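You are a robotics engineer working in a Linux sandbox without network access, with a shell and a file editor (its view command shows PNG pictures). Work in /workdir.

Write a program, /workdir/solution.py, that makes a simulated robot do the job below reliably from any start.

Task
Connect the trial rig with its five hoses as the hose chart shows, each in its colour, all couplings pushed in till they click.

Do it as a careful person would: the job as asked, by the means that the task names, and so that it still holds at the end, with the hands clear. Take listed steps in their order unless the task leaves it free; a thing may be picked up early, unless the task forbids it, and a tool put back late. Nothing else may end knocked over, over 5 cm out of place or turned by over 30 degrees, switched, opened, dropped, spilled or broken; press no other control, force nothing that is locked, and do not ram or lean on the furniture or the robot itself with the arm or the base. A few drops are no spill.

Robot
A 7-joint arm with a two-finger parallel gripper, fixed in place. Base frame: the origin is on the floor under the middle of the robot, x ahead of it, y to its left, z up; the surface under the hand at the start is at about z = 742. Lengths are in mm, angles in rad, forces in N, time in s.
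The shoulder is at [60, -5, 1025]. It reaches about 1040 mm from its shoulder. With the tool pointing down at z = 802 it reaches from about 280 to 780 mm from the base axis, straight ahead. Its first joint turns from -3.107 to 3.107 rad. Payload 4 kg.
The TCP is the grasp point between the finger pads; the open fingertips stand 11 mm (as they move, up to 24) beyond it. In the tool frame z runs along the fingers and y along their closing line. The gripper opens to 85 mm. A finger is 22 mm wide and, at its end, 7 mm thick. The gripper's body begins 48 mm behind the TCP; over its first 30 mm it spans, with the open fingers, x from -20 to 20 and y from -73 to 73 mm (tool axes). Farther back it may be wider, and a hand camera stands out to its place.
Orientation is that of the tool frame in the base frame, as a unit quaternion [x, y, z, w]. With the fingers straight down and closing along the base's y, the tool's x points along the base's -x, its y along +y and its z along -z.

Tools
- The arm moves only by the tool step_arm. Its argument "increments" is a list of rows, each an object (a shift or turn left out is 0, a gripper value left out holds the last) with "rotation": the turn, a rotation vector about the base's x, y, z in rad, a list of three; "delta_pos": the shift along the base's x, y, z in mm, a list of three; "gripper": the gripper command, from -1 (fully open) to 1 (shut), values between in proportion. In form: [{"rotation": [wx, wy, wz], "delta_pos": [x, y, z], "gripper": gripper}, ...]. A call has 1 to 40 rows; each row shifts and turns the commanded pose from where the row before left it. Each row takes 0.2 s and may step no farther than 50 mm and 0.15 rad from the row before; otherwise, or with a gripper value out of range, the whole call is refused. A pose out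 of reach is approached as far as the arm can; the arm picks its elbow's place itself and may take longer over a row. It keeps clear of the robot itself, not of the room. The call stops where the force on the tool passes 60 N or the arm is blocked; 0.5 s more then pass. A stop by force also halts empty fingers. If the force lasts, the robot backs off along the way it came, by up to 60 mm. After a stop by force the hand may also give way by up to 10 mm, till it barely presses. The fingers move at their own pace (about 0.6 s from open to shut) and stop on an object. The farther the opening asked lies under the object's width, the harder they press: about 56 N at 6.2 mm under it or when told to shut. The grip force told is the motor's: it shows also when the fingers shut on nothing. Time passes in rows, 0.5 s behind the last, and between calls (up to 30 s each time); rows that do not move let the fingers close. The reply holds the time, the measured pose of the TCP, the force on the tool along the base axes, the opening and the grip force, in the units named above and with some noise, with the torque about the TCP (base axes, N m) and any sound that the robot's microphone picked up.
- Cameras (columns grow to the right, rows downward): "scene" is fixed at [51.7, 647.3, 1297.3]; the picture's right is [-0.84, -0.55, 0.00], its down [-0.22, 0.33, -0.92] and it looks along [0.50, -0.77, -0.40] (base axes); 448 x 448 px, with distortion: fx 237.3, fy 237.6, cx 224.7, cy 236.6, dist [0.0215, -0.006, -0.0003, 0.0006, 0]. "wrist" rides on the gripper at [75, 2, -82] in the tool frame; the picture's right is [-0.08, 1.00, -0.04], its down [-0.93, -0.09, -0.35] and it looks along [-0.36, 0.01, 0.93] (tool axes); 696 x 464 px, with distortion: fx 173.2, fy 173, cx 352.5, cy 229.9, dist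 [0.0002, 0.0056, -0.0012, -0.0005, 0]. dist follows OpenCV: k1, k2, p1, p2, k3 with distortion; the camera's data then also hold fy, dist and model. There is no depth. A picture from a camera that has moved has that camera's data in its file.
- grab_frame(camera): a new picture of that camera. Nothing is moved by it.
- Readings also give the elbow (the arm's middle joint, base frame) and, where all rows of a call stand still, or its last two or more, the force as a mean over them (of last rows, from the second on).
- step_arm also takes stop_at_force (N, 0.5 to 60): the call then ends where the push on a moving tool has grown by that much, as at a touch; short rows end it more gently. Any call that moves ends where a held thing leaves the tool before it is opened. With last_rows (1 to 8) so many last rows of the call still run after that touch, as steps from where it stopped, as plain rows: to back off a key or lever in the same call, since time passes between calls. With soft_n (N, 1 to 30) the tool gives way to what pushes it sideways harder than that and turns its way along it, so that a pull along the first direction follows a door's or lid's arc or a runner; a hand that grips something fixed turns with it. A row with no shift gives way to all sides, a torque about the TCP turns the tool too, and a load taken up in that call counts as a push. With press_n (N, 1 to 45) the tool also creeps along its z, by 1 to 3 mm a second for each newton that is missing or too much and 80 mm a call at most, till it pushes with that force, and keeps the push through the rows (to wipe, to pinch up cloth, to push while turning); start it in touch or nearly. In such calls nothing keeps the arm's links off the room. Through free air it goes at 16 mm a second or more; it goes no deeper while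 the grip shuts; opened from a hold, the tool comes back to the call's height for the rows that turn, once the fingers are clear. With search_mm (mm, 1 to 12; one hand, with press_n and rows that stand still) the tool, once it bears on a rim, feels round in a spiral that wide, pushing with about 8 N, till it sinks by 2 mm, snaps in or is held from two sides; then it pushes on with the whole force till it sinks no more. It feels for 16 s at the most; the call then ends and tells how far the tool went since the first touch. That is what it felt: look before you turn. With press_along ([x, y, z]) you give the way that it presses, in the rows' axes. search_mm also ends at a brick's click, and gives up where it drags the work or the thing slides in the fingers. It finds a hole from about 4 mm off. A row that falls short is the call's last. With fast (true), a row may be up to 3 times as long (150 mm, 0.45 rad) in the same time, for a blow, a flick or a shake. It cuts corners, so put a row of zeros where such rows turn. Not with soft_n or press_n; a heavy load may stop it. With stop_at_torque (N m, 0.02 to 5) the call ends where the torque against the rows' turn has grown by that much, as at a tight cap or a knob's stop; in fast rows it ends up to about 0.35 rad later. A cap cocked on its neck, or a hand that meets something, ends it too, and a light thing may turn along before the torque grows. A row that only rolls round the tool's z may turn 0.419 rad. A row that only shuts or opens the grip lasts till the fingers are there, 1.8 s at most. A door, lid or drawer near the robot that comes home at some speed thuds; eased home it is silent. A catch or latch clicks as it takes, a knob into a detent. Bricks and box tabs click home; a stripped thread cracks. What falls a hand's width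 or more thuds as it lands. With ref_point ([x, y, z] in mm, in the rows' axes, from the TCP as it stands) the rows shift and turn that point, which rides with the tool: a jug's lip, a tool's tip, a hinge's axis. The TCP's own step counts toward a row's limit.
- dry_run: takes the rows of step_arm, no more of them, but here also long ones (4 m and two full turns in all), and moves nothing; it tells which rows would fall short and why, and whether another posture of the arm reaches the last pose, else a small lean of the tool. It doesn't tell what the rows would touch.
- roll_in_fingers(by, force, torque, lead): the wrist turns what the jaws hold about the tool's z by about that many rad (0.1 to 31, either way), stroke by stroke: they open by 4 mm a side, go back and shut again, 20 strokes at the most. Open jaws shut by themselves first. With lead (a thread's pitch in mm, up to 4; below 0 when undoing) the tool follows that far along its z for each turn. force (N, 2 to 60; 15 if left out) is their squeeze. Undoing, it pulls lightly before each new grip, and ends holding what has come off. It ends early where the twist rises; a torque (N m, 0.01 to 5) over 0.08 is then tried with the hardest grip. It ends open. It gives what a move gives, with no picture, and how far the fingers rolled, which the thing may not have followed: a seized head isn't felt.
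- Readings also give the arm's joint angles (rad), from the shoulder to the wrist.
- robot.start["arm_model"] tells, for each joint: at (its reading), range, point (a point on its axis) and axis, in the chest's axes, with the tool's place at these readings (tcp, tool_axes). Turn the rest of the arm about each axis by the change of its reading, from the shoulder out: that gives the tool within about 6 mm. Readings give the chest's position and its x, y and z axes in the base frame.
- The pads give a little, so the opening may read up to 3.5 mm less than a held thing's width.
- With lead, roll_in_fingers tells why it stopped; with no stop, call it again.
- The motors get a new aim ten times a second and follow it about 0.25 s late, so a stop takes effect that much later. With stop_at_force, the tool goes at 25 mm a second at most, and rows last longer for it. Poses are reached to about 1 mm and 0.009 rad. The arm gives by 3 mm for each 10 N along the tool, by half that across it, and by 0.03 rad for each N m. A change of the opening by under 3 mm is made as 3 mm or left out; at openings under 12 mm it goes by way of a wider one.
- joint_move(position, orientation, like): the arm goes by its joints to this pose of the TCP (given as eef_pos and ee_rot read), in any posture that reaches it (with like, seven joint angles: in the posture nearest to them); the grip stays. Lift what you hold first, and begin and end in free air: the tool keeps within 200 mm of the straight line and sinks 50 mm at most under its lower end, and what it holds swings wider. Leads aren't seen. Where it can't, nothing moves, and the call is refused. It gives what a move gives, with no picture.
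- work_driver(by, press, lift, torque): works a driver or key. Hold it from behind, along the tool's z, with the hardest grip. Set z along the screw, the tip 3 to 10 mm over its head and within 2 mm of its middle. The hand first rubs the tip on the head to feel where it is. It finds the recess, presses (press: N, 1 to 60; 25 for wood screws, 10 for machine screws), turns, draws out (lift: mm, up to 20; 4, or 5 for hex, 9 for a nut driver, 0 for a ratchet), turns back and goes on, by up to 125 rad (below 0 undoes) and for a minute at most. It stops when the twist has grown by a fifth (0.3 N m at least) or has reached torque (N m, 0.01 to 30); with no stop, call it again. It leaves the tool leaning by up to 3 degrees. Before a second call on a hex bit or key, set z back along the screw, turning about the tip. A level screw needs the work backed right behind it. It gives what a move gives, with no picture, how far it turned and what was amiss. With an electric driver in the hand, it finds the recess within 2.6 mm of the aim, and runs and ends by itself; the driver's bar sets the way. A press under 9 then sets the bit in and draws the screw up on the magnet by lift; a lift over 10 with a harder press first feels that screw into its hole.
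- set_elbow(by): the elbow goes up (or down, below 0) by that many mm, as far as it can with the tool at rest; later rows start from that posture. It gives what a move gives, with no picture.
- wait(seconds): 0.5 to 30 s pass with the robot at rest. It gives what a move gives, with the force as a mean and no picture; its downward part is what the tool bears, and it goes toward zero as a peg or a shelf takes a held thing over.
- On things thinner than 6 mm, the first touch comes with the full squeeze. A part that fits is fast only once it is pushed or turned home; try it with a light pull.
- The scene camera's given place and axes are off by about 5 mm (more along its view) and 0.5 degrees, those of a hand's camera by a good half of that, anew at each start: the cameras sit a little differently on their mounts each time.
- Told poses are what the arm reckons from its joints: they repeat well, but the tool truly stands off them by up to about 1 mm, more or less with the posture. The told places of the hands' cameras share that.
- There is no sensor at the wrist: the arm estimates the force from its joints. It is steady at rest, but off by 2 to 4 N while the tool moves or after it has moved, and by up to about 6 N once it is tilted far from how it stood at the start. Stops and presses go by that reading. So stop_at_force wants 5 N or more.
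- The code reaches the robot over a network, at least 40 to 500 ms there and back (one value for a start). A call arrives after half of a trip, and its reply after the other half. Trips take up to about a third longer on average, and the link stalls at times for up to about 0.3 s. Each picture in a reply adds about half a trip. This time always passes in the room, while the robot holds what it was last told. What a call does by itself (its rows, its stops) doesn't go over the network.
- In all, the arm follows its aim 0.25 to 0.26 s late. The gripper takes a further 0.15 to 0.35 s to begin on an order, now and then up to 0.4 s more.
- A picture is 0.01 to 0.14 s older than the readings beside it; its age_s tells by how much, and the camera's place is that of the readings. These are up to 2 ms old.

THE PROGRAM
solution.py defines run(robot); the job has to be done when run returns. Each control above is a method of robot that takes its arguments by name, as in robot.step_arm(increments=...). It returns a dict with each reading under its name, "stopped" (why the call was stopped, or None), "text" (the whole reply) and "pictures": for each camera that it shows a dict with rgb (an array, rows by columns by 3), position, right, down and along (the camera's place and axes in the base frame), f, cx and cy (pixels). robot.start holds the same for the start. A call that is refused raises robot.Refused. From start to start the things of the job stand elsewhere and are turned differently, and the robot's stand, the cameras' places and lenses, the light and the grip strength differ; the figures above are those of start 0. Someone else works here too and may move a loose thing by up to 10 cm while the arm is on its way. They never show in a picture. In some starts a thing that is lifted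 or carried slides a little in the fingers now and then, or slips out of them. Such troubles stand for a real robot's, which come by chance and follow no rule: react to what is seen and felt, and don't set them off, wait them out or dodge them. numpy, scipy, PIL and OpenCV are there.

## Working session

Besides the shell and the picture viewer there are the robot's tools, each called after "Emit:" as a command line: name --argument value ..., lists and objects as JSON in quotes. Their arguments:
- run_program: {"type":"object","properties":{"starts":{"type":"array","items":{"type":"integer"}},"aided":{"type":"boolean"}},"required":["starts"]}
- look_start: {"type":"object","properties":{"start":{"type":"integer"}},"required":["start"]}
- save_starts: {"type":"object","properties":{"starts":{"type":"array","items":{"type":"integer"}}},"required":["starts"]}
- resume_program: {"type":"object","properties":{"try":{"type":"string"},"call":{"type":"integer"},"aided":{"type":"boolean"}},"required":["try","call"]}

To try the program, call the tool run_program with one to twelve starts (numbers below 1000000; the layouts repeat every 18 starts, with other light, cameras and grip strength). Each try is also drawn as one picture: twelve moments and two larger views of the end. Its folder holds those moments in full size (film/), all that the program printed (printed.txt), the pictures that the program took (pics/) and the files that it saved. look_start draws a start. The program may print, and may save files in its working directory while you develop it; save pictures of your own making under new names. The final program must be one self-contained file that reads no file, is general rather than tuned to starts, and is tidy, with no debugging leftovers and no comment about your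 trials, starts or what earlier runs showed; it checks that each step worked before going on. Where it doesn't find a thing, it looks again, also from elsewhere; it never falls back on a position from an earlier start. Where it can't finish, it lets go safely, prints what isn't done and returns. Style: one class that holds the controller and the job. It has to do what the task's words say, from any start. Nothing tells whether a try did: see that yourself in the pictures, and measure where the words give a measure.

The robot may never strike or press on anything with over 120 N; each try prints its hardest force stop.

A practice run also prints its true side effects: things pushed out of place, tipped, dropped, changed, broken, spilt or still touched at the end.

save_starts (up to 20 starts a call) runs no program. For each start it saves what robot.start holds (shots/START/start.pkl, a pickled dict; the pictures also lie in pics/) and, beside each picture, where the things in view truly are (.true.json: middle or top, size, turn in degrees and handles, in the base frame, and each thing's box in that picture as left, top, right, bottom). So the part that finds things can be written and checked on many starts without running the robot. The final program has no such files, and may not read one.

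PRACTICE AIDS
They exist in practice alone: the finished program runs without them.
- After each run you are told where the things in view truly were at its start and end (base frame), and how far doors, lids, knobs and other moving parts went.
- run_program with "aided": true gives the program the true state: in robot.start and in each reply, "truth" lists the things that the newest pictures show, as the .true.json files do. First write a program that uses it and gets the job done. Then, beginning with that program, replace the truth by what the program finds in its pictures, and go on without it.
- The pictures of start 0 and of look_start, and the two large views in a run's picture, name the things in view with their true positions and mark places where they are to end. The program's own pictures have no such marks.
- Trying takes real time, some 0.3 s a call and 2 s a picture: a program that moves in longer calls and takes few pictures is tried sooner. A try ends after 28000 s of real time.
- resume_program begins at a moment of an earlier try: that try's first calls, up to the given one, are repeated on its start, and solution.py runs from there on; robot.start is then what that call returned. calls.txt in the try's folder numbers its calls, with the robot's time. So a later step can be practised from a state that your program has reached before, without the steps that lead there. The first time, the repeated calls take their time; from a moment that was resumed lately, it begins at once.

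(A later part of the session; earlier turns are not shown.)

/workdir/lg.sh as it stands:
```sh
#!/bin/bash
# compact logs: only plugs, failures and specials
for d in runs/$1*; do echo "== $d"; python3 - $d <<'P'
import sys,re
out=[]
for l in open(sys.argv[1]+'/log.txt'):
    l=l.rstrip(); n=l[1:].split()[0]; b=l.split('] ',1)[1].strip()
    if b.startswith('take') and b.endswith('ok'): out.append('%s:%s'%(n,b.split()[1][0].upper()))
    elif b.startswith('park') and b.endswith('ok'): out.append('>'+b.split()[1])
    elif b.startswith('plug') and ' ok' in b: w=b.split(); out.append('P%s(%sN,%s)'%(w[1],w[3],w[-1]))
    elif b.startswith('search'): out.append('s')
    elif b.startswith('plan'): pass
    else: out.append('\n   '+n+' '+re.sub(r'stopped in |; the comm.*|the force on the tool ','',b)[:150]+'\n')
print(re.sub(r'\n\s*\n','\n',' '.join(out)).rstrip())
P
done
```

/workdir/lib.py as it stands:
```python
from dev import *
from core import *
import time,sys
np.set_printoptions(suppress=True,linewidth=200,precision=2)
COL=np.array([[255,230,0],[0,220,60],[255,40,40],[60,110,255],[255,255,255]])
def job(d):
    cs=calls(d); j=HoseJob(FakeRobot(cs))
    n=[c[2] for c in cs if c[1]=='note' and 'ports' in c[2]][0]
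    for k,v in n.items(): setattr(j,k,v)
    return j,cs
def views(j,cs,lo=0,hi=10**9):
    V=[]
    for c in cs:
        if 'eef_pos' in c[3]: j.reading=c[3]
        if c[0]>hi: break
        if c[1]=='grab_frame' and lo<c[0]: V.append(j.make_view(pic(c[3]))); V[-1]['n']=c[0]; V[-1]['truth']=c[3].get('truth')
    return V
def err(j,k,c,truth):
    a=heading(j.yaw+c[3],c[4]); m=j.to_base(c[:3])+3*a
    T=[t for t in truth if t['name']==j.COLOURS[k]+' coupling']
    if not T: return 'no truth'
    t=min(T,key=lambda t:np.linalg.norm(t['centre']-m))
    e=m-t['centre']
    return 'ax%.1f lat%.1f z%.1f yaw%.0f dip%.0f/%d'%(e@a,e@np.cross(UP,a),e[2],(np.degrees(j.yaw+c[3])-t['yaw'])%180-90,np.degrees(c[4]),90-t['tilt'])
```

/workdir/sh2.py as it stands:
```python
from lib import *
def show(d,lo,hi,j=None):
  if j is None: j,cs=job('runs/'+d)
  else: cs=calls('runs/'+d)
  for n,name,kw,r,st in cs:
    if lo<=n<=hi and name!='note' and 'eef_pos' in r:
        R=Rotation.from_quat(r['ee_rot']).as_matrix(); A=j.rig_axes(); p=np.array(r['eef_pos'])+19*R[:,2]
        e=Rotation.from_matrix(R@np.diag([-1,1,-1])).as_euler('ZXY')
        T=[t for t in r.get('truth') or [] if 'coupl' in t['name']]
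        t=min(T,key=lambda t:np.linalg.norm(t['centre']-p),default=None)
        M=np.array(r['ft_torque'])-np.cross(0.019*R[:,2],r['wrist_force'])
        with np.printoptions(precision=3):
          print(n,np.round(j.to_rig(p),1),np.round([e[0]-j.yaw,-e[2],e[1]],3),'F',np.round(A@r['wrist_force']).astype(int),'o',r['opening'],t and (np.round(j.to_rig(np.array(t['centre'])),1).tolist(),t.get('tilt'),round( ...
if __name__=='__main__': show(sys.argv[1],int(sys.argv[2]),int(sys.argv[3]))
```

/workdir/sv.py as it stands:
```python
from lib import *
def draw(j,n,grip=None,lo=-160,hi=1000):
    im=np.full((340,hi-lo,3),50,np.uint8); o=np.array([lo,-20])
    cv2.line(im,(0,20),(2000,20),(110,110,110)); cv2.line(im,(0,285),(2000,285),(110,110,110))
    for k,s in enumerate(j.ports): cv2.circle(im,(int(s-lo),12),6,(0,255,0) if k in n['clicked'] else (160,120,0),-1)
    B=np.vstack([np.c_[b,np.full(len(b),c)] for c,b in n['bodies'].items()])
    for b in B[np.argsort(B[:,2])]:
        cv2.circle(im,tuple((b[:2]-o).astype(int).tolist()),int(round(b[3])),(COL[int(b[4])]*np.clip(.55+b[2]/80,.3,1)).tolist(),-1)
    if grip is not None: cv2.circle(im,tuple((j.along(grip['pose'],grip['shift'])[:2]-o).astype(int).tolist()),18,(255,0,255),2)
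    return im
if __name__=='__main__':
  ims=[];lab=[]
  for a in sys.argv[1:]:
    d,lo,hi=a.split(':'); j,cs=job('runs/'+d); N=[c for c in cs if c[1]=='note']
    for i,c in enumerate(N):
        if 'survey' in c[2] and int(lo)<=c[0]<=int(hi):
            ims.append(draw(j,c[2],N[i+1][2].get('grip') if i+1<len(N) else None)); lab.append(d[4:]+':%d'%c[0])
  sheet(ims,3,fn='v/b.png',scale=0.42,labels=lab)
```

Emit:
run_program --starts '[2,3,5,6,10,11,12,13,16,17]' --aided true

```text
start 2: the program ran to its end; ended at 1792 s after 983 calls; force stops 0; side effects: none; picture: runs/018_start2/film.png
truly, at the start (base frame, mm): yellow hose middle [366.0, 317.0, 733.0]; yellow coupling middle [456.0, 358.0, 744.0], turned -83.0 degrees; yellow coupling middle [466.0, 281.0, 744.0], turned -104.0 degrees; green hose middle [399.0, 171.0, 741.0]; green coupling middle [500.0, 177.0, 744.0], turned -105.0 degrees; green coupling middle [484.0, 114.0, 744.0], turned -107.0 degrees; red hose middle [502.0, 157.0, 739.0]; red coupling middle [601.0, 137.0, 744.0], turned -119.0 degrees; red coupling middle [573.0, 84.0, 744.0], turned -119.0 degrees; blue hose middle [477.0, -94.0, 745.0]; blue coupling middle [572.0, -95.0, 744.0], turned -113.0 degrees; blue coupling middle [567.0, -115.0, 744.0], turned -77.0 degrees; white hose middle [422.0, -148.0, 743.0]; white coupling middle [519.0, -167.0, 745.0], turned -117.0 degrees; white coupling middle [495.0, -214.0, 744.0], turned -103.0 degrees
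truly, at the end (base frame, mm): yellow hose middle [579.0, 296.0, 767.0]; yellow coupling middle [671.0, 395.0, 774.0], turned -96.0 degrees; yellow coupling middle [647.0, 178.0, 774.0], turned -97.0 degrees; green hose middle [560.0, 161.0, 765.0]; green coupling middle [655.0, 250.0, 774.0], turned -96.0 degrees; green coupling middle [633.0, 54.0, 774.0], turned -98.0 degrees; red hose middle [529.0, -56.0, 759.0]; red coupling middle [628.0, 2.0, 774.0], turned -96.0 degrees; blue hose middle [564.0, 222.0, 759.0]; blue coupling middle [660.0, 301.0, 774.0], turned -95.0 degrees; blue coupling middle [641.0, 126.0, 774.0], turned -97.0 degrees; white hose middle [529.0, -136.0, 763.0]; white coupling middle [622.0, -48.0, 774.0], turned -96.0 degrees
clicked 10 parked 9 misses 1 wall 2237

start 3: the program ran to its end; ended at 1248 s after 611 calls; force stops 0; side effects: none; picture: runs/018_start3/film.png
truly, at the start (base frame, mm): yellow hose middle [556.0, 324.0, 736.0]; yellow coupling middle [625.0, 398.0, 740.0], turned -60.0 degrees; yellow coupling middle [655.0, 346.0, 740.0], turned -60.0 degrees; green hose middle [527.0, 244.0, 739.0]; green coupling middle [620.0, 282.0, 741.0], turned -86.0 degrees; green coupling middle [627.0, 217.0, 740.0], turned -88.0 degrees; red hose middle [441.0, 98.0, 736.0]; red coupling middle [529.0, 152.0, 740.0], turned -79.0 degrees; red coupling middle [544.0, 67.0, 740.0], turned -90.0 degrees; blue hose middle [502.0, -1.0, 736.0]; blue coupling middle [596.0, -33.0, 740.0], turned -128.0 degrees; blue coupling middle [564.0, -80.0, 740.0], turned -123.0 degrees; white hose middle [465.0, -175.0, 736.0]; white coupling middle [557.0, -108.0, 740.0], turned -63.0 degrees; white coupling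 middle [557.0, -242.0, 740.0], turned -113.0 degrees
truly, at the end (base frame, mm): yellow hose middle [586.0, 398.0, 745.0]; yellow coupling middle [689.0, 418.0, 769.0], turned -92.0 degrees; yellow coupling middle [673.0, 349.0, 740.0], turned -99.0 degrees; green hose middle [602.0, 238.0, 758.0]; green coupling middle [692.0, 323.0, 770.0], turned -91.0 degrees; green coupling middle [686.0, 147.0, 770.0], turned -93.0 degrees; red hose middle [602.0, 176.0, 762.0]; red coupling middle [690.0, 271.0, 770.0], turned -90.0 degrees; red coupling middle [684.0, 74.0, 770.0], turned -93.0 degrees; blue hose middle [502.0, -1.0, 736.0]; white hose middle [465.0, -175.0, 736.0]
aborted
clicked 4 parked 3 misses 5 wall 1504

start 5: the program ran to its end; ended at 1098 s after 643 calls; force stops 0; side effects: none; picture: runs/018_start5/film.png
truly, at the start (base frame, mm): yellow hose middle [419.0, 515.0, 734.0]; yellow coupling middle [507.0, 553.0, 739.0], turned -82.0 degrees; yellow coupling middle [516.0, 526.0, 739.0], turned -69.0 degrees; green hose middle [376.0, 417.0, 734.0]; green coupling middle [476.0, 403.0, 739.0], turned -115.0 degrees; green coupling middle [451.0, 349.0, 739.0], turned -115.0 degrees; red hose middle [446.0, 197.0, 734.0]; red coupling middle [528.0, 254.0, 739.0], turned -75.0 degrees; red coupling middle [549.0, 193.0, 739.0], turned -74.0 degrees; blue hose middle [384.0, 160.0, 737.0]; blue coupling middle [478.0, 188.0, 739.0], turned -90.0 degrees; blue coupling middle [482.0, 143.0, 739.0], turned -83.0 degrees; white hose middle [454.0, -94.0, 734.0]; white coupling middle [550.0, -60.0, 739.0], turned -94.0 degrees; white coupling middle [548.0, -118.0, 739.0], turned -73.0 degrees
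truly, at the end (base frame, mm): yellow hose middle [520.0, 463.0, 762.0]; yellow coupling middle [605.0, 570.0, 768.0], turned -90.0 degrees; yellow coupling middle [597.0, 351.0, 769.0], turned -92.0 degrees; green hose middle [496.0, 109.0, 756.0]; green coupling middle [590.0, 175.0, 768.0], turned -92.0 degrees; green coupling middle [585.0, 36.0, 768.0], turned -92.0 degrees; red hose middle [512.0, 329.0, 758.0]; red coupling middle [599.0, 425.0, 768.0], turned -92.0 degrees; red coupling middle [592.0, 226.0, 769.0], turned -93.0 degrees; blue hose middle [511.0, 390.0, 754.0]; blue coupling middle [601.0, 476.0, 768.0], turned -91.0 degrees; blue coupling middle [595.0, 300.0, 768.0], turned -93.0 degrees; white hose middle [501.0, 29.0, 760.0]; white coupling middle [588.0, 125.0, 769.0], turned -92.0 degrees; white coupling middle [581.0, -74.0, 768.0], turned -93.0 degrees
clicked 10 parked 2 misses 0 wall 1488

start 6: the program ran to its end; ended at 1639 s after 923 calls; force stops 0; side effects: none; picture: runs/018_start6/film.png
truly, at the start (base frame, mm): yellow hose middle [202.0, 466.0, 740.0]; yellow coupling middle [295.0, 502.0, 752.0], turned -80.0 degrees; yellow coupling middle [298.0, 443.0, 752.0], turned -90.0 degrees; green hose middle [377.0, 375.0, 748.0]; green coupling middle [455.0, 444.0, 752.0], turned -82.0 degrees; green coupling middle [471.0, 377.0, 752.0], turned -86.0 degrees; red hose middle [368.0, 241.0, 748.0]; red coupling middle [471.0, 272.0, 752.0], turned -92.0 degrees; red coupling middle [450.0, 170.0, 752.0], turned -114.0 degrees; blue hose middle [425.0, 86.0, 748.0]; blue coupling middle [507.0, 35.0, 752.0], turned -108.0 degrees; white hose middle [449.0, -157.0, 748.0]; white coupling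 middle [502.0, -71.0, 752.0], turned -55.0 degrees; white coupling middle [551.0, -131.0, 752.0], turned -57.0 degrees
truly, at the end (base frame, mm): yellow hose middle [434.0, 405.0, 774.0]; yellow coupling middle [502.0, 520.0, 781.0], turned -82.0 degrees; yellow coupling middle [525.0, 303.0, 782.0], turned -86.0 degrees; green hose middle [447.0, 262.0, 771.0]; green coupling middle [517.0, 376.0, 781.0], turned -82.0 degrees; green coupling middle [539.0, 177.0, 781.0], turned -86.0 degrees; red hose middle [460.0, 50.0, 772.0]; red coupling middle [544.0, 128.0, 781.0], turned -83.0 degrees; blue hose middle [435.0, 327.0, 766.0]; blue coupling middle [512.0, 426.0, 781.0], turned -81.0 degrees; blue coupling middle [530.0, 253.0, 781.0], turned -86.0 degrees; white hose middle [477.0, -30.0, 773.0]; white coupling middle [549.0, 79.0, 781.0], turned -84.0 degrees
clicked 10 parked 7 misses 2 wall 2041

start 10: the program ran to its end; ended at 1651 s after 902 calls; force stops 0; side effects: none; picture: runs/018_start10/film.png
truly, at the start (base frame, mm): yellow hose middle [305.0, 368.0, 737.0]; yellow coupling middle [370.0, 445.0, 741.0], turned -59.0 degrees; yellow coupling middle [412.0, 369.0, 741.0], turned -82.0 degrees; green hose middle [374.0, 194.0, 737.0]; green coupling middle [421.0, 283.0, 741.0], turned -46.0 degrees; green coupling middle [464.0, 240.0, 741.0], turned -46.0 degrees; red hose middle [454.0, 96.0, 737.0]; red coupling middle [531.0, 156.0, 741.0], turned -68.0 degrees; red coupling middle [543.0, 129.0, 741.0], turned -52.0 degrees; blue hose middle [349.0, -14.0, 737.0]; blue coupling middle [440.0, 20.0, 741.0], turned -84.0 degrees; blue coupling middle [444.0, -6.0, 741.0], turned -69.0 degrees; white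 hose middle [396.0, -137.0, 737.0]; white coupling middle [500.0, -123.0, 741.0], turned -102.0 degrees; white coupling middle [474.0, -208.0, 741.0], turned -113.0 degrees
truly, at the end (base frame, mm): yellow hose middle [474.0, 343.0, 763.0]; yellow coupling middle [553.0, 453.0, 770.0], turned -88.0 degrees; yellow coupling middle [554.0, 234.0, 771.0], turned -91.0 degrees; green hose middle [466.0, 270.0, 755.0]; green coupling middle [553.0, 358.0, 770.0], turned -88.0 degrees; green coupling middle [554.0, 184.0, 770.0], turned -91.0 degrees; red hose middle [470.0, 209.0, 759.0]; red coupling middle [553.0, 308.0, 770.0], turned -88.0 degrees; red coupling middle [554.0, 108.0, 771.0], turned -92.0 degrees; blue hose middle [463.0, -13.0, 757.0]; blue coupling middle [554.0, 58.0, 771.0], turned -89.0 degrees; white hose middle [470.0, -91.0, 763.0]; white coupling middle [554.0, 9.0, 771.0], turned -89.0 degrees
clicked 10 parked 5 misses 4 wall 2077

start 11: the program ran to its end; ended at 1175 s after 693 calls; force stops 0; side effects: none; picture: runs/018_start11/film.png
truly, at the start (base frame, mm): yellow hose middle [455.0, 540.0, 748.0]; yellow coupling middle [529.0, 471.0, 752.0], turned -151.0 degrees; yellow coupling middle [478.0, 445.0, 752.0], turned -146.0 degrees; green hose middle [402.0, 360.0, 748.0]; green coupling middle [512.0, 399.0, 752.0], turned -90.0 degrees; green coupling middle [464.0, 259.0, 752.0], turned -131.0 degrees; red hose middle [360.0, 192.0, 748.0]; red coupling middle [456.0, 193.0, 752.0], turned -108.0 degrees; red coupling middle [452.0, 157.0, 752.0], turned -93.0 degrees; blue hose middle [469.0, 79.0, 748.0]; blue coupling middle [569.0, 80.0, 753.0], turned -107.0 degrees; blue coupling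 middle [552.0, 22.0, 753.0], turned -107.0 degrees; white hose middle [419.0, -93.0, 748.0]; white coupling middle [495.0, -25.0, 752.0], turned -65.0 degrees; white coupling middle [516.0, -80.0, 752.0], turned -61.0 degrees
truly, at the end (base frame, mm): yellow hose middle [501.0, 392.0, 776.0]; yellow coupling middle [576.0, 505.0, 782.0], turned -87.0 degrees; yellow coupling middle [585.0, 286.0, 782.0], turned -87.0 degrees; green hose middle [503.0, 257.0, 771.0]; green coupling middle [582.0, 360.0, 782.0], turned -86.0 degrees; green coupling middle [591.0, 161.0, 782.0], turned -89.0 degrees; red hose middle [497.0, 320.0, 767.0]; red coupling middle [580.0, 411.0, 782.0], turned -87.0 degrees; red coupling middle [587.0, 236.0, 782.0], turned -89.0 degrees; blue hose middle [505.0, 37.0, 767.0]; blue coupling middle [593.0, 111.0, 782.0], turned -87.0 degrees; blue coupling middle [599.0, -29.0, 782.0], turned -89.0 degrees; white hose middle [516.0, -42.0, 774.0]; white coupling middle [595.0, 62.0, 782.0], turned -87.0 degrees; white coupling middle [604.0, -139.0, 782.0], turned -89.0 degrees
clicked 10 parked 3 misses 2 wall 1642

start 12: the program ran to its end; ended at 1406 s after 648 calls; force stops 0; side effects: none; picture: runs/018_start12/film.png
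truly, at the start (base frame, mm): yellow hose middle [377.0, 487.0, 734.0]; yellow coupling middle [474.0, 457.0, 739.0], turned -124.0 degrees; yellow coupling middle [441.0, 408.0, 739.0], turned -124.0 degrees; green hose middle [455.0, 358.0, 735.0]; green coupling middle [559.0, 369.0, 739.0], turned -107.0 degrees; green coupling middle [541.0, 312.0, 739.0], turned -107.0 degrees; red hose middle [439.0, 194.0, 735.0]; red coupling middle [537.0, 198.0, 739.0], turned -103.0 degrees; red coupling middle [534.0, 168.0, 739.0], turned -91.0 degrees; blue hose middle [436.0, -41.0, 735.0]; blue coupling middle [508.0, 31.0, 739.0], turned -62.0 degrees; blue coupling middle [535.0, -23.0, 739.0], turned -62.0 degrees; white hose middle [338.0, -85.0, 737.0]; white coupling middle [445.0, -55.0, 740.0], turned -92.0 degrees; white coupling middle [420.0, -154.0, 739.0], turned -110.0 degrees
truly, at the end (base frame, mm): yellow hose middle [538.0, 375.0, 763.0]; yellow coupling middle [626.0, 479.0, 770.0], turned -92.0 degrees; yellow coupling middle [614.0, 262.0, 770.0], turned -93.0 degrees; green hose middle [528.0, 297.0, 757.0]; green coupling middle [621.0, 386.0, 770.0], turned -93.0 degrees; green coupling middle [611.0, 208.0, 770.0], turned -94.0 degrees; red hose middle [526.0, 240.0, 760.0]; red coupling middle [618.0, 332.0, 770.0], turned -92.0 degrees; red coupling middle [607.0, 138.0, 770.0], turned -94.0 degrees; blue hose middle [507.0, 21.0, 755.0]; blue coupling middle [604.0, 85.0, 770.0], turned -93.0 degrees; blue coupling middle [596.0, -55.0, 770.0], turned -93.0 degrees; white hose middle [510.0, -62.0, 760.0]; white coupling middle [601.0, 33.0, 770.0], turned -93.0 degrees
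clicked 10 parked 3 misses 0 wall 1753

start 13: the program ran to its end; ended at 1162 s after 635 calls; force stops 0; side effects: none; picture: runs/018_start13/film.png
truly, at the start (base frame, mm): yellow hose middle [452.0, 502.0, 753.0]; yellow coupling middle [554.0, 499.0, 757.0], turned -119.0 degrees; yellow coupling middle [528.0, 431.0, 757.0], turned -109.0 degrees; green hose middle [431.0, 321.0, 753.0]; green coupling middle [532.0, 327.0, 757.0], turned -104.0 degrees; green coupling middle [517.0, 268.0, 757.0], turned -104.0 degrees; red hose middle [351.0, 132.0, 753.0]; red coupling middle [410.0, 229.0, 757.0], turned -51.0 degrees; red coupling middle [463.0, 111.0, 757.0], turned -82.0 degrees; blue hose middle [399.0, 10.0, 756.0]; blue coupling middle [484.0, 59.0, 757.0], turned -77.0 degrees; blue coupling middle [497.0, 1.0, 757.0], turned -77.0 degrees; white hose middle [318.0, 11.0, 753.0]; white coupling middle [414.0, 43.0, 757.0], turned -89.0 degrees; white coupling middle [415.0, -17.0, 757.0], turned -89.0 degrees
truly, at the end (base frame, mm): yellow hose middle [489.0, 399.0, 781.0]; yellow coupling middle [574.0, 505.0, 788.0], turned -92.0 degrees; yellow coupling middle [565.0, 286.0, 788.0], turned -92.0 degrees; green hose middle [479.0, 326.0, 773.0]; green coupling middle [570.0, 411.0, 788.0], turned -92.0 degrees; green coupling middle [562.0, 234.0, 788.0], turned -93.0 degrees; red hose middle [479.0, 264.0, 777.0]; red coupling middle [568.0, 359.0, 788.0], turned -91.0 degrees; red coupling middle [560.0, 161.0, 788.0], turned -93.0 degrees; blue hose middle [464.0, 45.0, 777.0]; blue coupling middle [557.0, 110.0, 788.0], turned -92.0 degrees; blue coupling middle [552.0, -30.0, 788.0], turned -93.0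 degrees; white hose middle [467.0, -37.0, 780.0]; white coupling middle [555.0, 59.0, 788.0], turned -91.0 degrees
clicked 10 parked 4 misses 0 wall 1553

start 16: the program ran to its end; ended at 1596 s after 879 calls; force stops 0; side effects: none; picture: runs/018_start16/film.png
truly, at the start (base frame, mm): yellow hose middle [424.0, 642.0, 745.0]; yellow coupling middle [533.0, 631.0, 750.0], turned -114.0 degrees; yellow coupling middle [476.0, 550.0, 750.0], turned -130.0 degrees; green hose middle [383.0, 317.0, 748.0]; green coupling middle [482.0, 382.0, 750.0], turned -75.0 degrees; green coupling middle [468.0, 236.0, 750.0], turned -115.0 degrees; red hose middle [435.0, 296.0, 745.0]; red coupling middle [524.0, 344.0, 750.0], turned -78.0 degrees; red coupling middle [536.0, 286.0, 750.0], turned -78.0 degrees; blue hose middle [402.0, 69.0, 746.0]; blue coupling middle [481.0, 132.0, 750.0], turned -69.0 degrees; blue coupling middle [503.0, 73.0, 750.0], turned -70.0 degrees; white hose middle [428.0, 42.0, 748.0]; white coupling middle [525.0, 20.0, 750.0], turned -120.0 degrees; white coupling middle [500.0, -25.0, 750.0], turned -116.0 degrees
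truly, at the end (base frame, mm): yellow hose middle [507.0, 485.0, 773.0]; yellow coupling middle [594.0, 590.0, 780.0], turned -92.0 degrees; yellow coupling middle [582.0, 371.0, 779.0], turned -94.0 degrees; green hose middle [496.0, 350.0, 769.0]; green coupling middle [586.0, 444.0, 779.0], turned -92.0 degrees; green coupling middle [574.0, 246.0, 780.0], turned -95.0 degrees; red hose middle [476.0, 132.0, 766.0]; red coupling middle [571.0, 196.0, 779.0], turned -93.0 degrees; blue hose middle [496.0, 411.0, 765.0]; blue coupling middle [588.0, 495.0, 780.0], turned -91.0 degrees; blue coupling middle [578.0, 320.0, 779.0], turned -94.0 degrees; white hose middle [479.0, 50.0, 771.0]; white coupling middle [568.0, 146.0, 779.0], turned -93.0 degrees; white coupling middle [557.0, -54.0, 779.0], turned -94.0 degrees
clicked 10 parked 7 misses 1 wall 1971

start 17: the program ran to its end; ended at 1361 s after 669 calls; force stops 0; side effects: none; picture: runs/018_start17/film.png
truly, at the start (base frame, mm): yellow hose middle [463.0, 335.0, 745.0]; yellow coupling middle [533.0, 418.0, 749.0], turned -63.0 degrees; yellow coupling middle [570.0, 324.0, 749.0], turned -72.0 degrees; green hose middle [420.0, 180.0, 747.0]; green coupling middle [513.0, 234.0, 749.0], turned -78.0 degrees; green coupling middle [516.0, 139.0, 749.0], turned -94.0 degrees; red hose middle [455.0, 135.0, 745.0]; red coupling middle [554.0, 155.0, 749.0], turned -96.0 degrees; red coupling middle [548.0, 96.0, 749.0], turned -96.0 degrees; blue hose middle [475.0, 51.0, 748.0]; blue coupling middle [568.0, 8.0, 749.0], turned -133.0 degrees; blue coupling middle [511.0, -48.0, 749.0], turned -143.0 degrees; white hose middle [430.0, -198.0, 745.0]; white coupling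 middle [529.0, -167.0, 749.0], turned -93.0 degrees; white coupling middle [522.0, -245.0, 749.0], turned -97.0 degrees
truly, at the end (base frame, mm): yellow hose middle [534.0, 318.0, 773.0]; yellow coupling middle [615.0, 427.0, 779.0], turned -90.0 degrees; yellow coupling middle [612.0, 207.0, 779.0], turned -91.0 degrees; green hose middle [525.0, 245.0, 765.0]; green coupling middle [614.0, 332.0, 779.0], turned -90.0 degrees; green coupling middle [611.0, 157.0, 779.0], turned -92.0 degrees; red hose middle [516.0, -36.0, 764.0]; red coupling middle [609.0, 32.0, 779.0], turned -90.0 degrees; red coupling middle [606.0, -108.0, 778.0], turned -91.0 degrees; blue hose middle [528.0, 183.0, 769.0]; blue coupling middle [613.0, 282.0, 779.0], turned -90.0 degrees; blue coupling middle [609.0, 82.0, 779.0], turned -92.0 degrees; white hose middle [523.0, -116.0, 769.0]; white coupling middle [608.0, -17.0, 779.0], turned -91.0 degrees; white coupling middle [605.0, -217.0, 778.0], turned -92.0 degrees
clicked 10 parked 4 misses 0 wall 1681
```

```bash
cd /workdir; cp -r src src_018; ./lg.sh 018
```

```text
== runs/018_start10
55:Y >40 88:R >810 127:G P1(29N,7) 177:G P4(22N,5) 221:R P2(28N,7) 271:R P5(34N,10) 318:Y P0(30N,8) 367:Y >56 398:Y >56 
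   425 STOP row 9: changed by as much as was asked
   425 take yellow [81. 25.  8.] [-0.49  0.  ] shi -3.0 beh 0.0 lea 0.4 ope 20.2 gap -3.8 wid -1.0 F0 FAIL row 9: changed by as much as was asked
   449 STOP row 9: changed by as much as was asked
   449 take yellow [81. 23.  8.] [-0.42  0.  ] shi -9.0 beh 0.0 lea 0.3 ope 20.2 gap -4.0 wid -1.0 F0 FAIL row 9: changed by as much as was asked
 477:Y 
   519 plug 3 peak 51 FAIL None 35
   522 STOP row 6: changed by as much as was asked
   522 park 56 30.0 FAIL row 6: changed by as much as was asked
 550:Y >55 581:Y 
   594 dabs 2 True [ 0.2 -5.7  2.1]
 P3(36N,11) 633:B P8(27N,6) 677:B P6(23N,5) 717:W 
   737 STOP row 1: the arm was blocked
   747 STOP row 1: the arm was blocked
   756 STOP row 1: the arm was blocked
   765 STOP row 1: the arm was blocked
   774 STOP row 1: the arm was blocked
   783 STOP row 1: the arm was blocked
   792 STOP row 1: the arm was blocked
   800 STOP row 4: changed by as much as was asked
   800 plug 9 peak 31 FAIL row 4: changed by as much as was asked
 830:W P9(27N,6) 867:W P7(33N,8)
== runs/018_start11
55:G >775 94:Y 
   96 STOP SHORT [1.396, 1.192, 1.037, 0.534, -3.061, -2.051, -1.777]
   96 park -46 70 FAIL None
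   97 HEARD thud
   98 STOP SHORT [1.393, 1.192, 1.033, 0.52, -3.06, -2.061, -1.775]
 128:Y >44 165:R P4(33N,7) 216:R P1(30N,6) 264:G P2(28N,6) 315:G P5(30N,6) 358:Y 
   360 STOP SHORT [1.278, 1.166, 0.792, 0.504, -3.063, -2.054, -1.969]
   360 park 46 70 FAIL None
   361 HEARD thud
   362 STOP SHORT [1.272, 1.169, 0.789, 0.485, -3.063, -2.066, -1.967]
 390:Y P0(30N,7) 438:Y P3(27N,5) 478:W >675 513:B P8(30N,6) 560:B P6(29N,6) 603:W P9(36N,15) 659:W P7(30N,6)
== runs/018_start12
55:Y >-45 90:R >698 127:G P4(36N,15) 184:G P1(31N,8) 232:R P2(30N,8) 283:R P5(34N,10) 330:Y P0(34N,12) 383:Y P3(29N,7) 426:W >720 463:B P6(35N,10) 513:B P8(35N,11) 561:W P9(33N,8) 610:W P7(34N,10)
== runs/018_start13
55:Y >40 88:R >600 121:G P4(22N,6) 165:G P1(27N,8) 209:R P2(34N,10) 258:R P5(25N,6) 299:Y P0(28N,8) 348:Y P3(28N,7) 390:B >595 423:W >730 460:B P6(27N,6) 508:B P8(26N,6) 553:W P9(25N,5) 601:W P7(25N,6)
== runs/018_start16
55:G >765 94:R >921 135:W >404 176:B P4(33N,9) 232:B P1(33N,9) 285:W >397 326:G P2(36N,15) 388:G P5(26N,5) 436:Y >620 477:Y 
   480 STOP SHORT [-0.712, -0.136, -0.785, 1.915, -0.143, 0.878, -3.051]
   481 STOP SHORT [-0.71, -0.134, -0.785, 1.915, -0.143, 0.876, -3.051]
   482 STOP SHORT [-0.71, -0.136, -0.785, 1.915, -0.143, 0.876, -3.051]
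   483 STOP SHORT [-0.71, -0.136, -0.785, 1.915, -0.143, 0.876, -3.051]
   484 STOP SHORT [-0.71, -0.136, -0.785, 1.915, -0.143, 0.878, -3.051]
   485 STOP SHORT [-0.71, -0.136, -0.785, 1.915, -0.143, 0.878, -3.051]
   486 STOP SHORT [-0.71, -0.136, -0.785, 1.915, -0.143, 0.878, -3.051]
   487 STOP SHORT [-0.71, -0.136, -0.785, 1.915, -0.143, 0.876, -3.051]
   488 STOP SHORT [-0.71, -0.136, -0.785, 1.915, -0.143, 0.878, -3.051]
   488 plug 0 peak 26 FAIL None 93
   489 STOP SHORT [-0.71, -0.136, -0.785, 1.915, -0.143, 0.878, -3.051]
   489 park 539 70 FAIL None
   490 HEARD thud
 524:Y >545 563:Y P0(32N,8) 618:Y P3(27N,6) 665:W >675 704:R P6(31N,6) 754:R P8(26N,5) 794:W P9(25N,5) 839:W P7(25N,5)
== runs/018_start17
55:Y >45 88:B >475 121:G >120 154:R >815 193:G P4(28N,6) 241:G P1(29N,6) 287:B P2(28N,6) 336:B P5(31N,6) 381:Y P0(28N,6) 430:Y P3(35N,10) 479:R P6(31N,6) 527:R P8(36N,15) 578:W P9(35N,15) 634:W P7(34N,7)
== runs/018_start2
55:Y >-50 90:Y >-51 125:G >679 162:R >907 203:W 
   208 STOP row 8: changed by as much as was asked
   208 park 422 70 FAIL row 8: changed by as much as was asked
   236 survey: not whole ['blue']
 272:W >535 313:W >632 354:W >317 395:B P4(30N,6) 447:B P1(35N,10) 501:W >397 542:G P2(34N,10) 599:G P5(35N,8) 650:Y P0(35N,16) 713:Y >56 750:Y P3(35N,10) 801:R P6(34N,8) 853:R P8(35N,9) 898:W P9(33N,11) 950:W P7(26N,5)
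== runs/018_start3
77:G >720 112:Y >845 152:R >-40 193:G 
   210 STOP row 2: the held thing left the tool
   211 plug 1 peak 25 FAIL None 7
 245:G 
   260 STOP row 4: changed by as much as was asked
   260 plug 4 peak 14 FAIL row 4: changed by as much as was asked
 294:G P4(11N,4) 332:G P1(15N,4) 378:R 
   394 STOP row 4: changed by as much as was asked
   394 plug 2 peak 20 FAIL row 4: changed by as much as was asked
 428:R 
   443 dabs 2 True [-0.1 -6.9  1. ]
 P2(13N,4) 481:R P5(12N,4) 526:Y 
   548 dabs 3 True [-0.3 -3.8 -2.2]
   555 plug 0 peak 23 FAIL None 7
   556 STOP row 2: the held thing left the tool
   556 park 850 70 FAIL row 2: the held thing left the tool
 592:Y 
   609 STOP row 4: changed by as much as was asked
   609 plug 0 peak 18 FAIL row 4: changed by as much as was asked
== runs/018_start5
55:G >855 94:Y >915 136:B P4(34N,10) 193:B P1(29N,8) 245:R P2(34N,10) 302:R P5(33N,10) 355:Y P0(33N,16) 419:Y P3(30N,7) 467:G P6(35N,10) 521:G P8(29N,6) 564:W P9(23N,5) 609:W P7(32N,7)
== runs/018_start6

   47 survey: not whole ['yellow']
 55:G >855 
   86 survey: not whole ['yellow']
 94:R >235 
   125 survey: not whole ['yellow']
 133:R >235 
   164 survey: not whole ['yellow']
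 172:R >235 211:R >315 
   242 survey: not whole ['yellow']
 250:B >485 289:B P4(20N,4) 
   330 survey: not whole ['yellow', 'red']
   358 survey: not whole ['yellow']
 366:B P1(13N,3) 
   403 survey: not whole ['yellow', 'red']
 439:G P2(13N,3) 
   479 survey: not whole ['yellow', 'red']
   507 survey: not whole ['yellow', 'red']
 515:G P5(25N,5) 
   549 survey: not whole ['yellow']
 557:Y >-45 594:Y P0(13N,3) 640:Y 
   653 plug 3 peak 14 FAIL None 6
   656 STOP row 6: changed by as much as was asked
   656 park 54 30.0 FAIL row 6: changed by as much as was asked
 686:Y P3(18N,4) 728:R 
   728 plug 6 peak 18 FAIL None 34
 >395 763:R P8(13N,3) 807:R P6(13N,3) 847:W P9(17N,4) 891:W P7(15N,4)
```

```bash
cd /workdir && python3 sh2.py 018_start3 198 211; echo; python3 sh2.py 018_start3 252 260; echo;  python3 sh2.py 018_start3 294 299; echo; python3 sh2.py 018_start3 526 556 | cut -c1-110
```

```text
198 [95.9 38.3 38.8] [0.006 0.297 0.008] F [-1  0  0] o 16.5 ([95.6, 33.8, 36.0], 98, 0)  
199 [95.6 38.3 39. ] [0.006 0.299 0.008] F [1 0 0] o 16.5 ([95.6, 33.8, 36.0], 98, 0)  
200 [95.8 34.1 39.2] [0.006 0.297 0.008] F [ 0 -2  1] o 16.5 ([96.4, 28.7, 37.0], 98, 0)  
201 [93.9 33.5 38.7] [0.006 0.297 0.006] F [ 1 -1  0] o 16.5 ([94.4, 27.8, 36.0], 98, 0)  
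202 [94.1 33.2 39.1] [0.006 0.297 0.008] F [ 1 -1  1] o 16.5 ([94.4, 27.8, 37.0], 98, 0)  
203 [94.2 24.1 38.1] [0.006 0.291 0.006] F [2 6 1] o 16.5 ([94.1, 19.8, 35.0], 96, 0)  
204 [94.2 23.2 38.5] [0.006 0.287 0.002] F [ 3 11  4] o 16.5 ([94.1, 18.8, 35.0], 98, 0)  
205 [94.  22.5 38.2] [-0.001  0.293  0.001] F [ 2 14  4] o 15.8 ([94.1, 18.8, 34.0], 101, 0)  
206 [93.9 22.2 38.2] [-0.001  0.295 -0.001] F [ 3 18  4] o 15.8 ([94.1, 17.8, 34.0], 101, 0)  
207 [93.8 15.2 40.9] [0.001 0.299 0.001] F [ 2 15  6] o 15.5 ([94.1, 17.8, 34.0], 101, 0)  
208 [93.9 13.  41.3] [ 0.005  0.299 -0.002] F [ 3 18  7] o 15.5 ([94.1, 17.8, 34.0], 101, 0)  
209 [93.8 12.  41.5] [ 0.003  0.297 -0.001] F [ 5 23 10] o 15.5 ([94.1, 17.8, 34.0], 101, 0)  
210 [96.2 12.5 43.6] [0.009 0.293 0.002] F [-2  0  0] o 0.0 ([98.3, 23.7, 8.0], 90, -7)  the held thing l
211 [95.2 33.8 45.2] [0.012 0.297 0.003] F [ 0 -1  0] o 0.0 ([98.3, 23.7, 7.0], 90, -7)  

252 [270.8  33.   38.4] [-0.004  0.301  0.004] F [0 0 0] o 16.5 ([271.5, 26.9, 38.0], 93, 0)  
253 [270.8  33.   38.4] [-0.006  0.301  0.004] F [0 0 0] o 16.5 ([271.5, 26.9, 38.0], 93, 0)  
254 [271.1  24.2  37.8] [-0.004  0.297  0.004] F [0 4 0] o 16.5 ([271.2, 18.9, 37.0], 91, 0)  
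255 [270.9  21.   38.1] [-0.007  0.293  0.002] F [0 6 2] o 16.5 ([271.1, 15.9, 37.0], 91, 0)  
256 [271.2  19.7  38.2] [0.004 0.293 0.002] F [ 1 10  4] o 16.5 ([271.0, 13.9, 37.0], 92, 0)  
257 [271.2  19.2  37.9] [ 0.004  0.293 -0.006] F [ 3 14  2] o 16.5 ([271.0, 13.9, 37.0], 92, 0)  
258 [270.9  12.6  40.2] [-0.004  0.307  0.004] F [ 0 11  6] o 16.5 ([271.0, 12.9, 37.0], 92, 0)  
259 [271.   12.6  40.3] [-0.002  0.309  0.004] F [-1  2  1] o 16.5 ([271.0, 12.9, 37.0], 92, 0)  
260 [271.1  12.6  41. ] [-0.004  0.317  0.006] F [-1  0  1] o 16.5 ([271.0, 12.9, 37.0], 91, 0)  the force on the

294 [271.   17.4  35.3] [-0.006  0.295 -0.004] F [ 0 -2  1] o 16.5 ([271.0, 12.9, 37.0], 90, 0)  
295 [271.2  17.3  35.3] [0.004 0.295 0.002] F [2 5 3] o 16.5 ([271.0, 12.9, 37.0], 90, 0)  
296 [271.1  16.1  35.3] [-0.008  0.295 -0.006] F [ 0 10  3] o 16.5 ([271.0, 11.9, 37.0], 90, 0)  
297 [271.2  13.6  35.2] [0.006 0.297 0.002] F [ 2 11  3] o 16.5 ([270.9, 9.9, 37.0], 90, 0) snap 
298 [271.3  13.6  35.2] [ 0.001  0.297 -0.003] F [ 1 -1  3] o 16.5 ([270.9, 9.9, 37.0], 90, 0)  
299 [271.1  13.4  34.2] [ 0.001  0.299 -0.003] F [ 1 -2  0] o 25.7 ([270.9, 9.9, 37.0], 91, 0)  

526 [849.5  73.8   7.5] [-0.063  0.287  0.002] F [ 2 -2  0] o 16.5 ([850.2, 68.5, 7.0], 90, -4)  
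527 [849.2  75.8  71.9] [-0.054  0.295 -0.001] F [ 0  0 -3] o 16.5 ([849.3, 70.5, 72.0], 90, -3)  
528 [849.   76.2 305.3] [-0.054  0.295 -0.001] F [ 1  0 -1] o 16.5 ([849.3, 71.5, 304.0], 96, -3)  
529 [ 55.9  60.3 305.5] [-0.001  0.405  0.001] F [ 1 -2 -2] o 16.5 ([56.3, 55.1, 304.0], 105, 0)  
530 [-23.8  59.  305. ] [0.003 0.417 0.   ] F [ 1 -1  0] o 16.5 ([-23.8, 53.8, 304.0], 106, 0)  
531 [-23.7  53.3  73.2] [0.004 0.297 0.006] F [ 0  0 -1] o 16.5 ([-24.0, 47.8, 72.0], 99, 0)  
532 [ 1.7 37.8 32.9] [0.006 0.297 0.006] F [ 1 -2 -1] o 16.5 ([2.5, 32.9, 31.0], 99, 0)  
533 [ 2.  37.7 34.1] [0.006 0.297 0.006] F [ 1 -2 -1] o 16.5 ([2.5, 31.9, 32.0], 99, 0)  
534 [ 1.9 33.6 34.5] [0.004 0.297 0.008] F [ 1 -2 -1] o 16.5 ([2.3, 27.9, 33.0], 99, 0)  
535 [-0.  33.1 38.2] [0.006 0.297 0.006] F [ 0 -2 -2] o 16.5 ([0.3, 28.0, 37.0], 99, 0)  
536 [-0.  33.1 37.9] [0.006 0.297 0.006] F [ 0 -2 -2] o 16.5 ([0.3, 28.0, 36.0], 99, 0)  
537 [-0.4 27.4 37.1] [0.006 0.287 0.006] F [1 7 1] o 16.5 ([0.1, 22.0, 35.0], 101, 1)  
538 [ 0.9 32.9 38.4] [0.006 0.299 0.002] F [ 1 -1  1] o 16.5 ([1.3, 27.9, 36.0], 101, 1)  
539 [ 2.8 33.5 36.5] [0.006 0.299 0.002] F [ 0 -1  0] o 16.5 ([3.3, 27.9, 35.0], 101, 1)  
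540 [-0.8 33.7 40.3] [0.006 0.297 0.002] F [ 0 -2 -3] o 16.5 ([-0.7, 28.0, 38.0], 101, 1)  
541 [ 0.2 32.8 40. ] [0.006 0.297 0.002] F [ 0 -2 -1] o 16.5 ([0.3, 27.0, 38.0], 101, 1)  
542 [-0.1 28.1 39.2] [ 0.007  0.287 -0.002] F [1 9 0] o 16.5 ([0.2, 23.0, 37.0], 101, 1)  
543 [ 0.9 33.  40.6] [0.006 0.299 0.002] F [ 1 -2 -1] o 16.5 ([1.3, 26.9, 38.0], 101, 1)  
544 [ 2.7 33.7 32.3] [0.006 0.297 0.002] F [ 2 -2  0] o 16.5 ([2.4, 28.9, 30.0], 101, 1)  
545 [ 0.4 34.1 36.1] [0.005 0.297 0.   ] F [ 1 -2 -3] o 16.5 ([0.4, 29.0, 34.0], 101, 1)  
546 [-1.  32.3 37.2] [0.006 0.297 0.002] F [ 1  0 -2] o 16.5 ([-0.7, 27.0, 35.0], 101, 1)  
547 [-0.  26.  36.4] [ 0.005  0.291 -0.002] F [3 6 2] o 16.5 ([0.1, 20.0, 33.0], 101, 0)  
548 [-0.2 25.  36.2] [ 0.003  0.285 -0.004] F [ 5 12  3] o 15.8 ([0.1, 20.0, 33.0], 102, 0)  
549 [-0.2 24.1 35.7] [0.004 0.291 0.002] F [ 6 17  2] o 15.8 ([0.0, 19.0, 32.0], 105, 0)  
550 [-0.2 23.2 35.3] [ 0.003  0.301 -0.001] F [ 6 21  3] o 15.5 ([0.0, 19.0, 31.0], 108, 0)  
551 [-0.4 20.8 35.1] [-0.003  0.297 -0.001] F [ 5 23  3] o 15.8 ([0.0, 19.0, 30.0], 110, 0)  
552 [-0.  17.3 35.1] [0.004 0.305 0.005] F [ 2 21  1] o 15.8 ([0.0, 18.0, 29.0], 113, 0)  
553 [-0.2 11.9 37.1] [ 0.001  0.303 -0.003] F [ 3 21  5] o 15.8 ([0.0, 18.0, 29.0], 113, 0)  
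554 [-0.  12.  37.1] [0.006 0.301 0.004] F [-1 -2  2] o 15.8 ([0.0, 19.0, 29.0], 113, 1)  
555 [ 2.  36.  33.6] [ 0.005  0.299 -0.004] F [ 1  0 -3] o 15.5 ([1.8, 42.9, 25.0], 113, 1)  
556 [ 4.6 51.2 41.4] [ 0.005  0.299 -0.002] F [ 1 -1 -2] o 0.0 ([1.9, 45.9, 7.0], 90, 2)  the held thing l
```

```bash
cd /workdir && python3 t23.py 018 | grep " y "; python3 sh2.py 018_start10 368 373; python3 sh2.py 018_start10 551 556;  python3 sv.py 018_start10:355:580 018_start6:40:290
```

```text
018_start10 367 y [93. 28.] -0.52 sh-25 le0.5 op13 gap3.2 raw0.6 [100.  60.  31.   3.] low1.4 Fz6 w 7.2 beh0
018_start10 398 y [80. 24.] -0.37 sh-25 le0.4 op23 gap2.9 raw1.0 [98. 54. 33.  3.] low1.3 Fz4 w 9.3 beh0
018_start10 425 y [81. 25.] -0.49 sh-3 le0.4 op20 gap-3.8 raw-3.8 [96. 43. 37.  3.] low25.9 Fz1 w 20.4 beh0
018_start10 449 y [81. 23.] -0.42 sh-9 le0.3 op20 gap-4.0 raw-4.0 [95. 37. 35.  3.] low30.3 Fz1 w 20.1 beh0
018_start10 477 y [82. 23.] -0.47 sh-3 le0.4 op20 gap-2.5 raw-2.5 [97. 44. 35.  3.] low2.7 Fz3 w 15.6 beh0
018_start10 550 y [73. 25.] 0.08 sh-25 le0.4 op13 gap1.6 raw1.0 [98. 48. 37.  3.] low1.6 Fz4 w 9.6 beh0
018_start10 581 y [65. 17.] 0.12 sh-3 le0.3 op20 gap-4.6 raw-4.5 [95. 18. 38.  8.] low2.5 Fz7 w 15.6 beh0
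018_start11 438 y [70. 31.] -0.18 sh-6 le0.4 op20 gap1.1 raw1.1 [95. 39. 37.  3.] low1.7 Fz1 w 15.5 beh0
018_start12 383 y [62. 26.] -0.09 sh-9 le0.3 op20 gap1.9 raw-0.1 [101.  63.  35.   3.] low0.6 Fz1 w 16.7 beh0
018_start13 348 y [47. 25.] 0.29 sh-9 le0.3 op30 gap-0.5 raw-1.5 [97. 50. 35.  3.] low0.6 Fz1 w 16.1 beh0
018_start16 618 y [70. 26.] -0.16 sh-6 le0.4 op20 gap0.5 raw0.1 [104.  67.  33.   3.] low0.4 Fz0 w 16.0 beh0
018_start17 430 y [58. 17.] 0.14 sh-9 le0.3 op24 gap0.1 raw0.1 [95. 19. 38.  8.] low0.8 Fz2 w 15.5 beh0
018_start2 713 y [81. 28.] -0.39 sh-25 le0.4 op23 gap4.4 raw2.0 [98. 57. 34.  3.] low0.5 Fz0 w 9.3 beh0
018_start2 750 y [62. 26.] -0.29 sh-3 le0.4 op30 gap3.8 raw2.3 [102.  62.  34.   3.] low0.6 Fz-2 w 15.9 beh0
018_start5 419 y [72. 25.] -0.16 sh-6 le0.4 op20 gap-1.8 raw-1.8 [94. 33. 36.  3.] low0.9 Fz1 w 16.1 beh0
018_start6 640 y [90. 48.] -0.58 sh-9 le0.3 op20 gap0.7 raw-2.9 [105.  67.  33.   3.] low1.3 Fz5 w 15.6 beh0
018_start6 686 y [65. 20.] 0.26 sh-6 le0.6 op20 gap-1.1 raw-1.1 [99. 44. 33.  3.] low1.1 Fz3 w 15.6 beh0
368 [56.2 57.2 80.9] [-0.     0.499 -0.003] F [0 1 2] o 5.7 ([56.4, 27.3, 75.5], 83, -1)  
369 [56.2 56.7 42.7] [-0.     0.501 -0.003] F [1 0 3] o 5.7 ([56.4, 27.3, 37.5], 83, -1)  
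370 [55.7 56.6 13.8] [-0.     0.501 -0.003] F [ 0 -1  3] o 5.7 ([55.4, 27.3, 9.5], 86, 0)  
371 [55.8 56.6 13.9] [-0.     0.501 -0.003] F [ 0 -1  3] o 18.9 ([76.5, 21.4, 9.5], 87, -22)  
372 [ 56.7  85.1 133.1] [-0.     0.501 -0.003] F [-1  0  1] o 18.9 ([95.5, 9.4, 38.5], 90, 1)  
373 [-28.7 185.9 153.4] [ 0.003  0.05  -0.   ] F [ 0 -1  1] o 85.2 ([0.5, 9.1, 38.5], 90, 0)  
551 [54.4 54.6 76.6] [ 0.001  0.444 -0.001] F [0 0 1] o 9.6 ([55.4, 27.3, 77.5], 86, -3)  
552 [54.1 54.  38.9] [ 0.001  0.441 -0.001] F [0 0 1] o 9.6 ([54.4, 26.3, 39.5], 86, -3)  
553 [54.6 54.2 10.3] [ 0.     0.441 -0.003] F [-1  0  3] o 9.6 ([55.4, 26.3, 11.5], 86, -3)  
554 [54.7 54.2 10.2] [ 0.001  0.441 -0.001] F [-1  0  3] o 18.9 ([56.4, 24.3, 9.5], 83, 5)  
555 [ 53.9  80.5 131.9] [ 0.001  0.441 -0.001] F [ 1 -1  2] o 18.9 ([95.5, 9.4, 38.5], 89, 2)  
556 [-49.6 184.7 154.1] [-0.003  0.046  0.   ] F [-1  0  1] o 85.2 ([0.5, 9.1, 37.5], 90, 0)  
```

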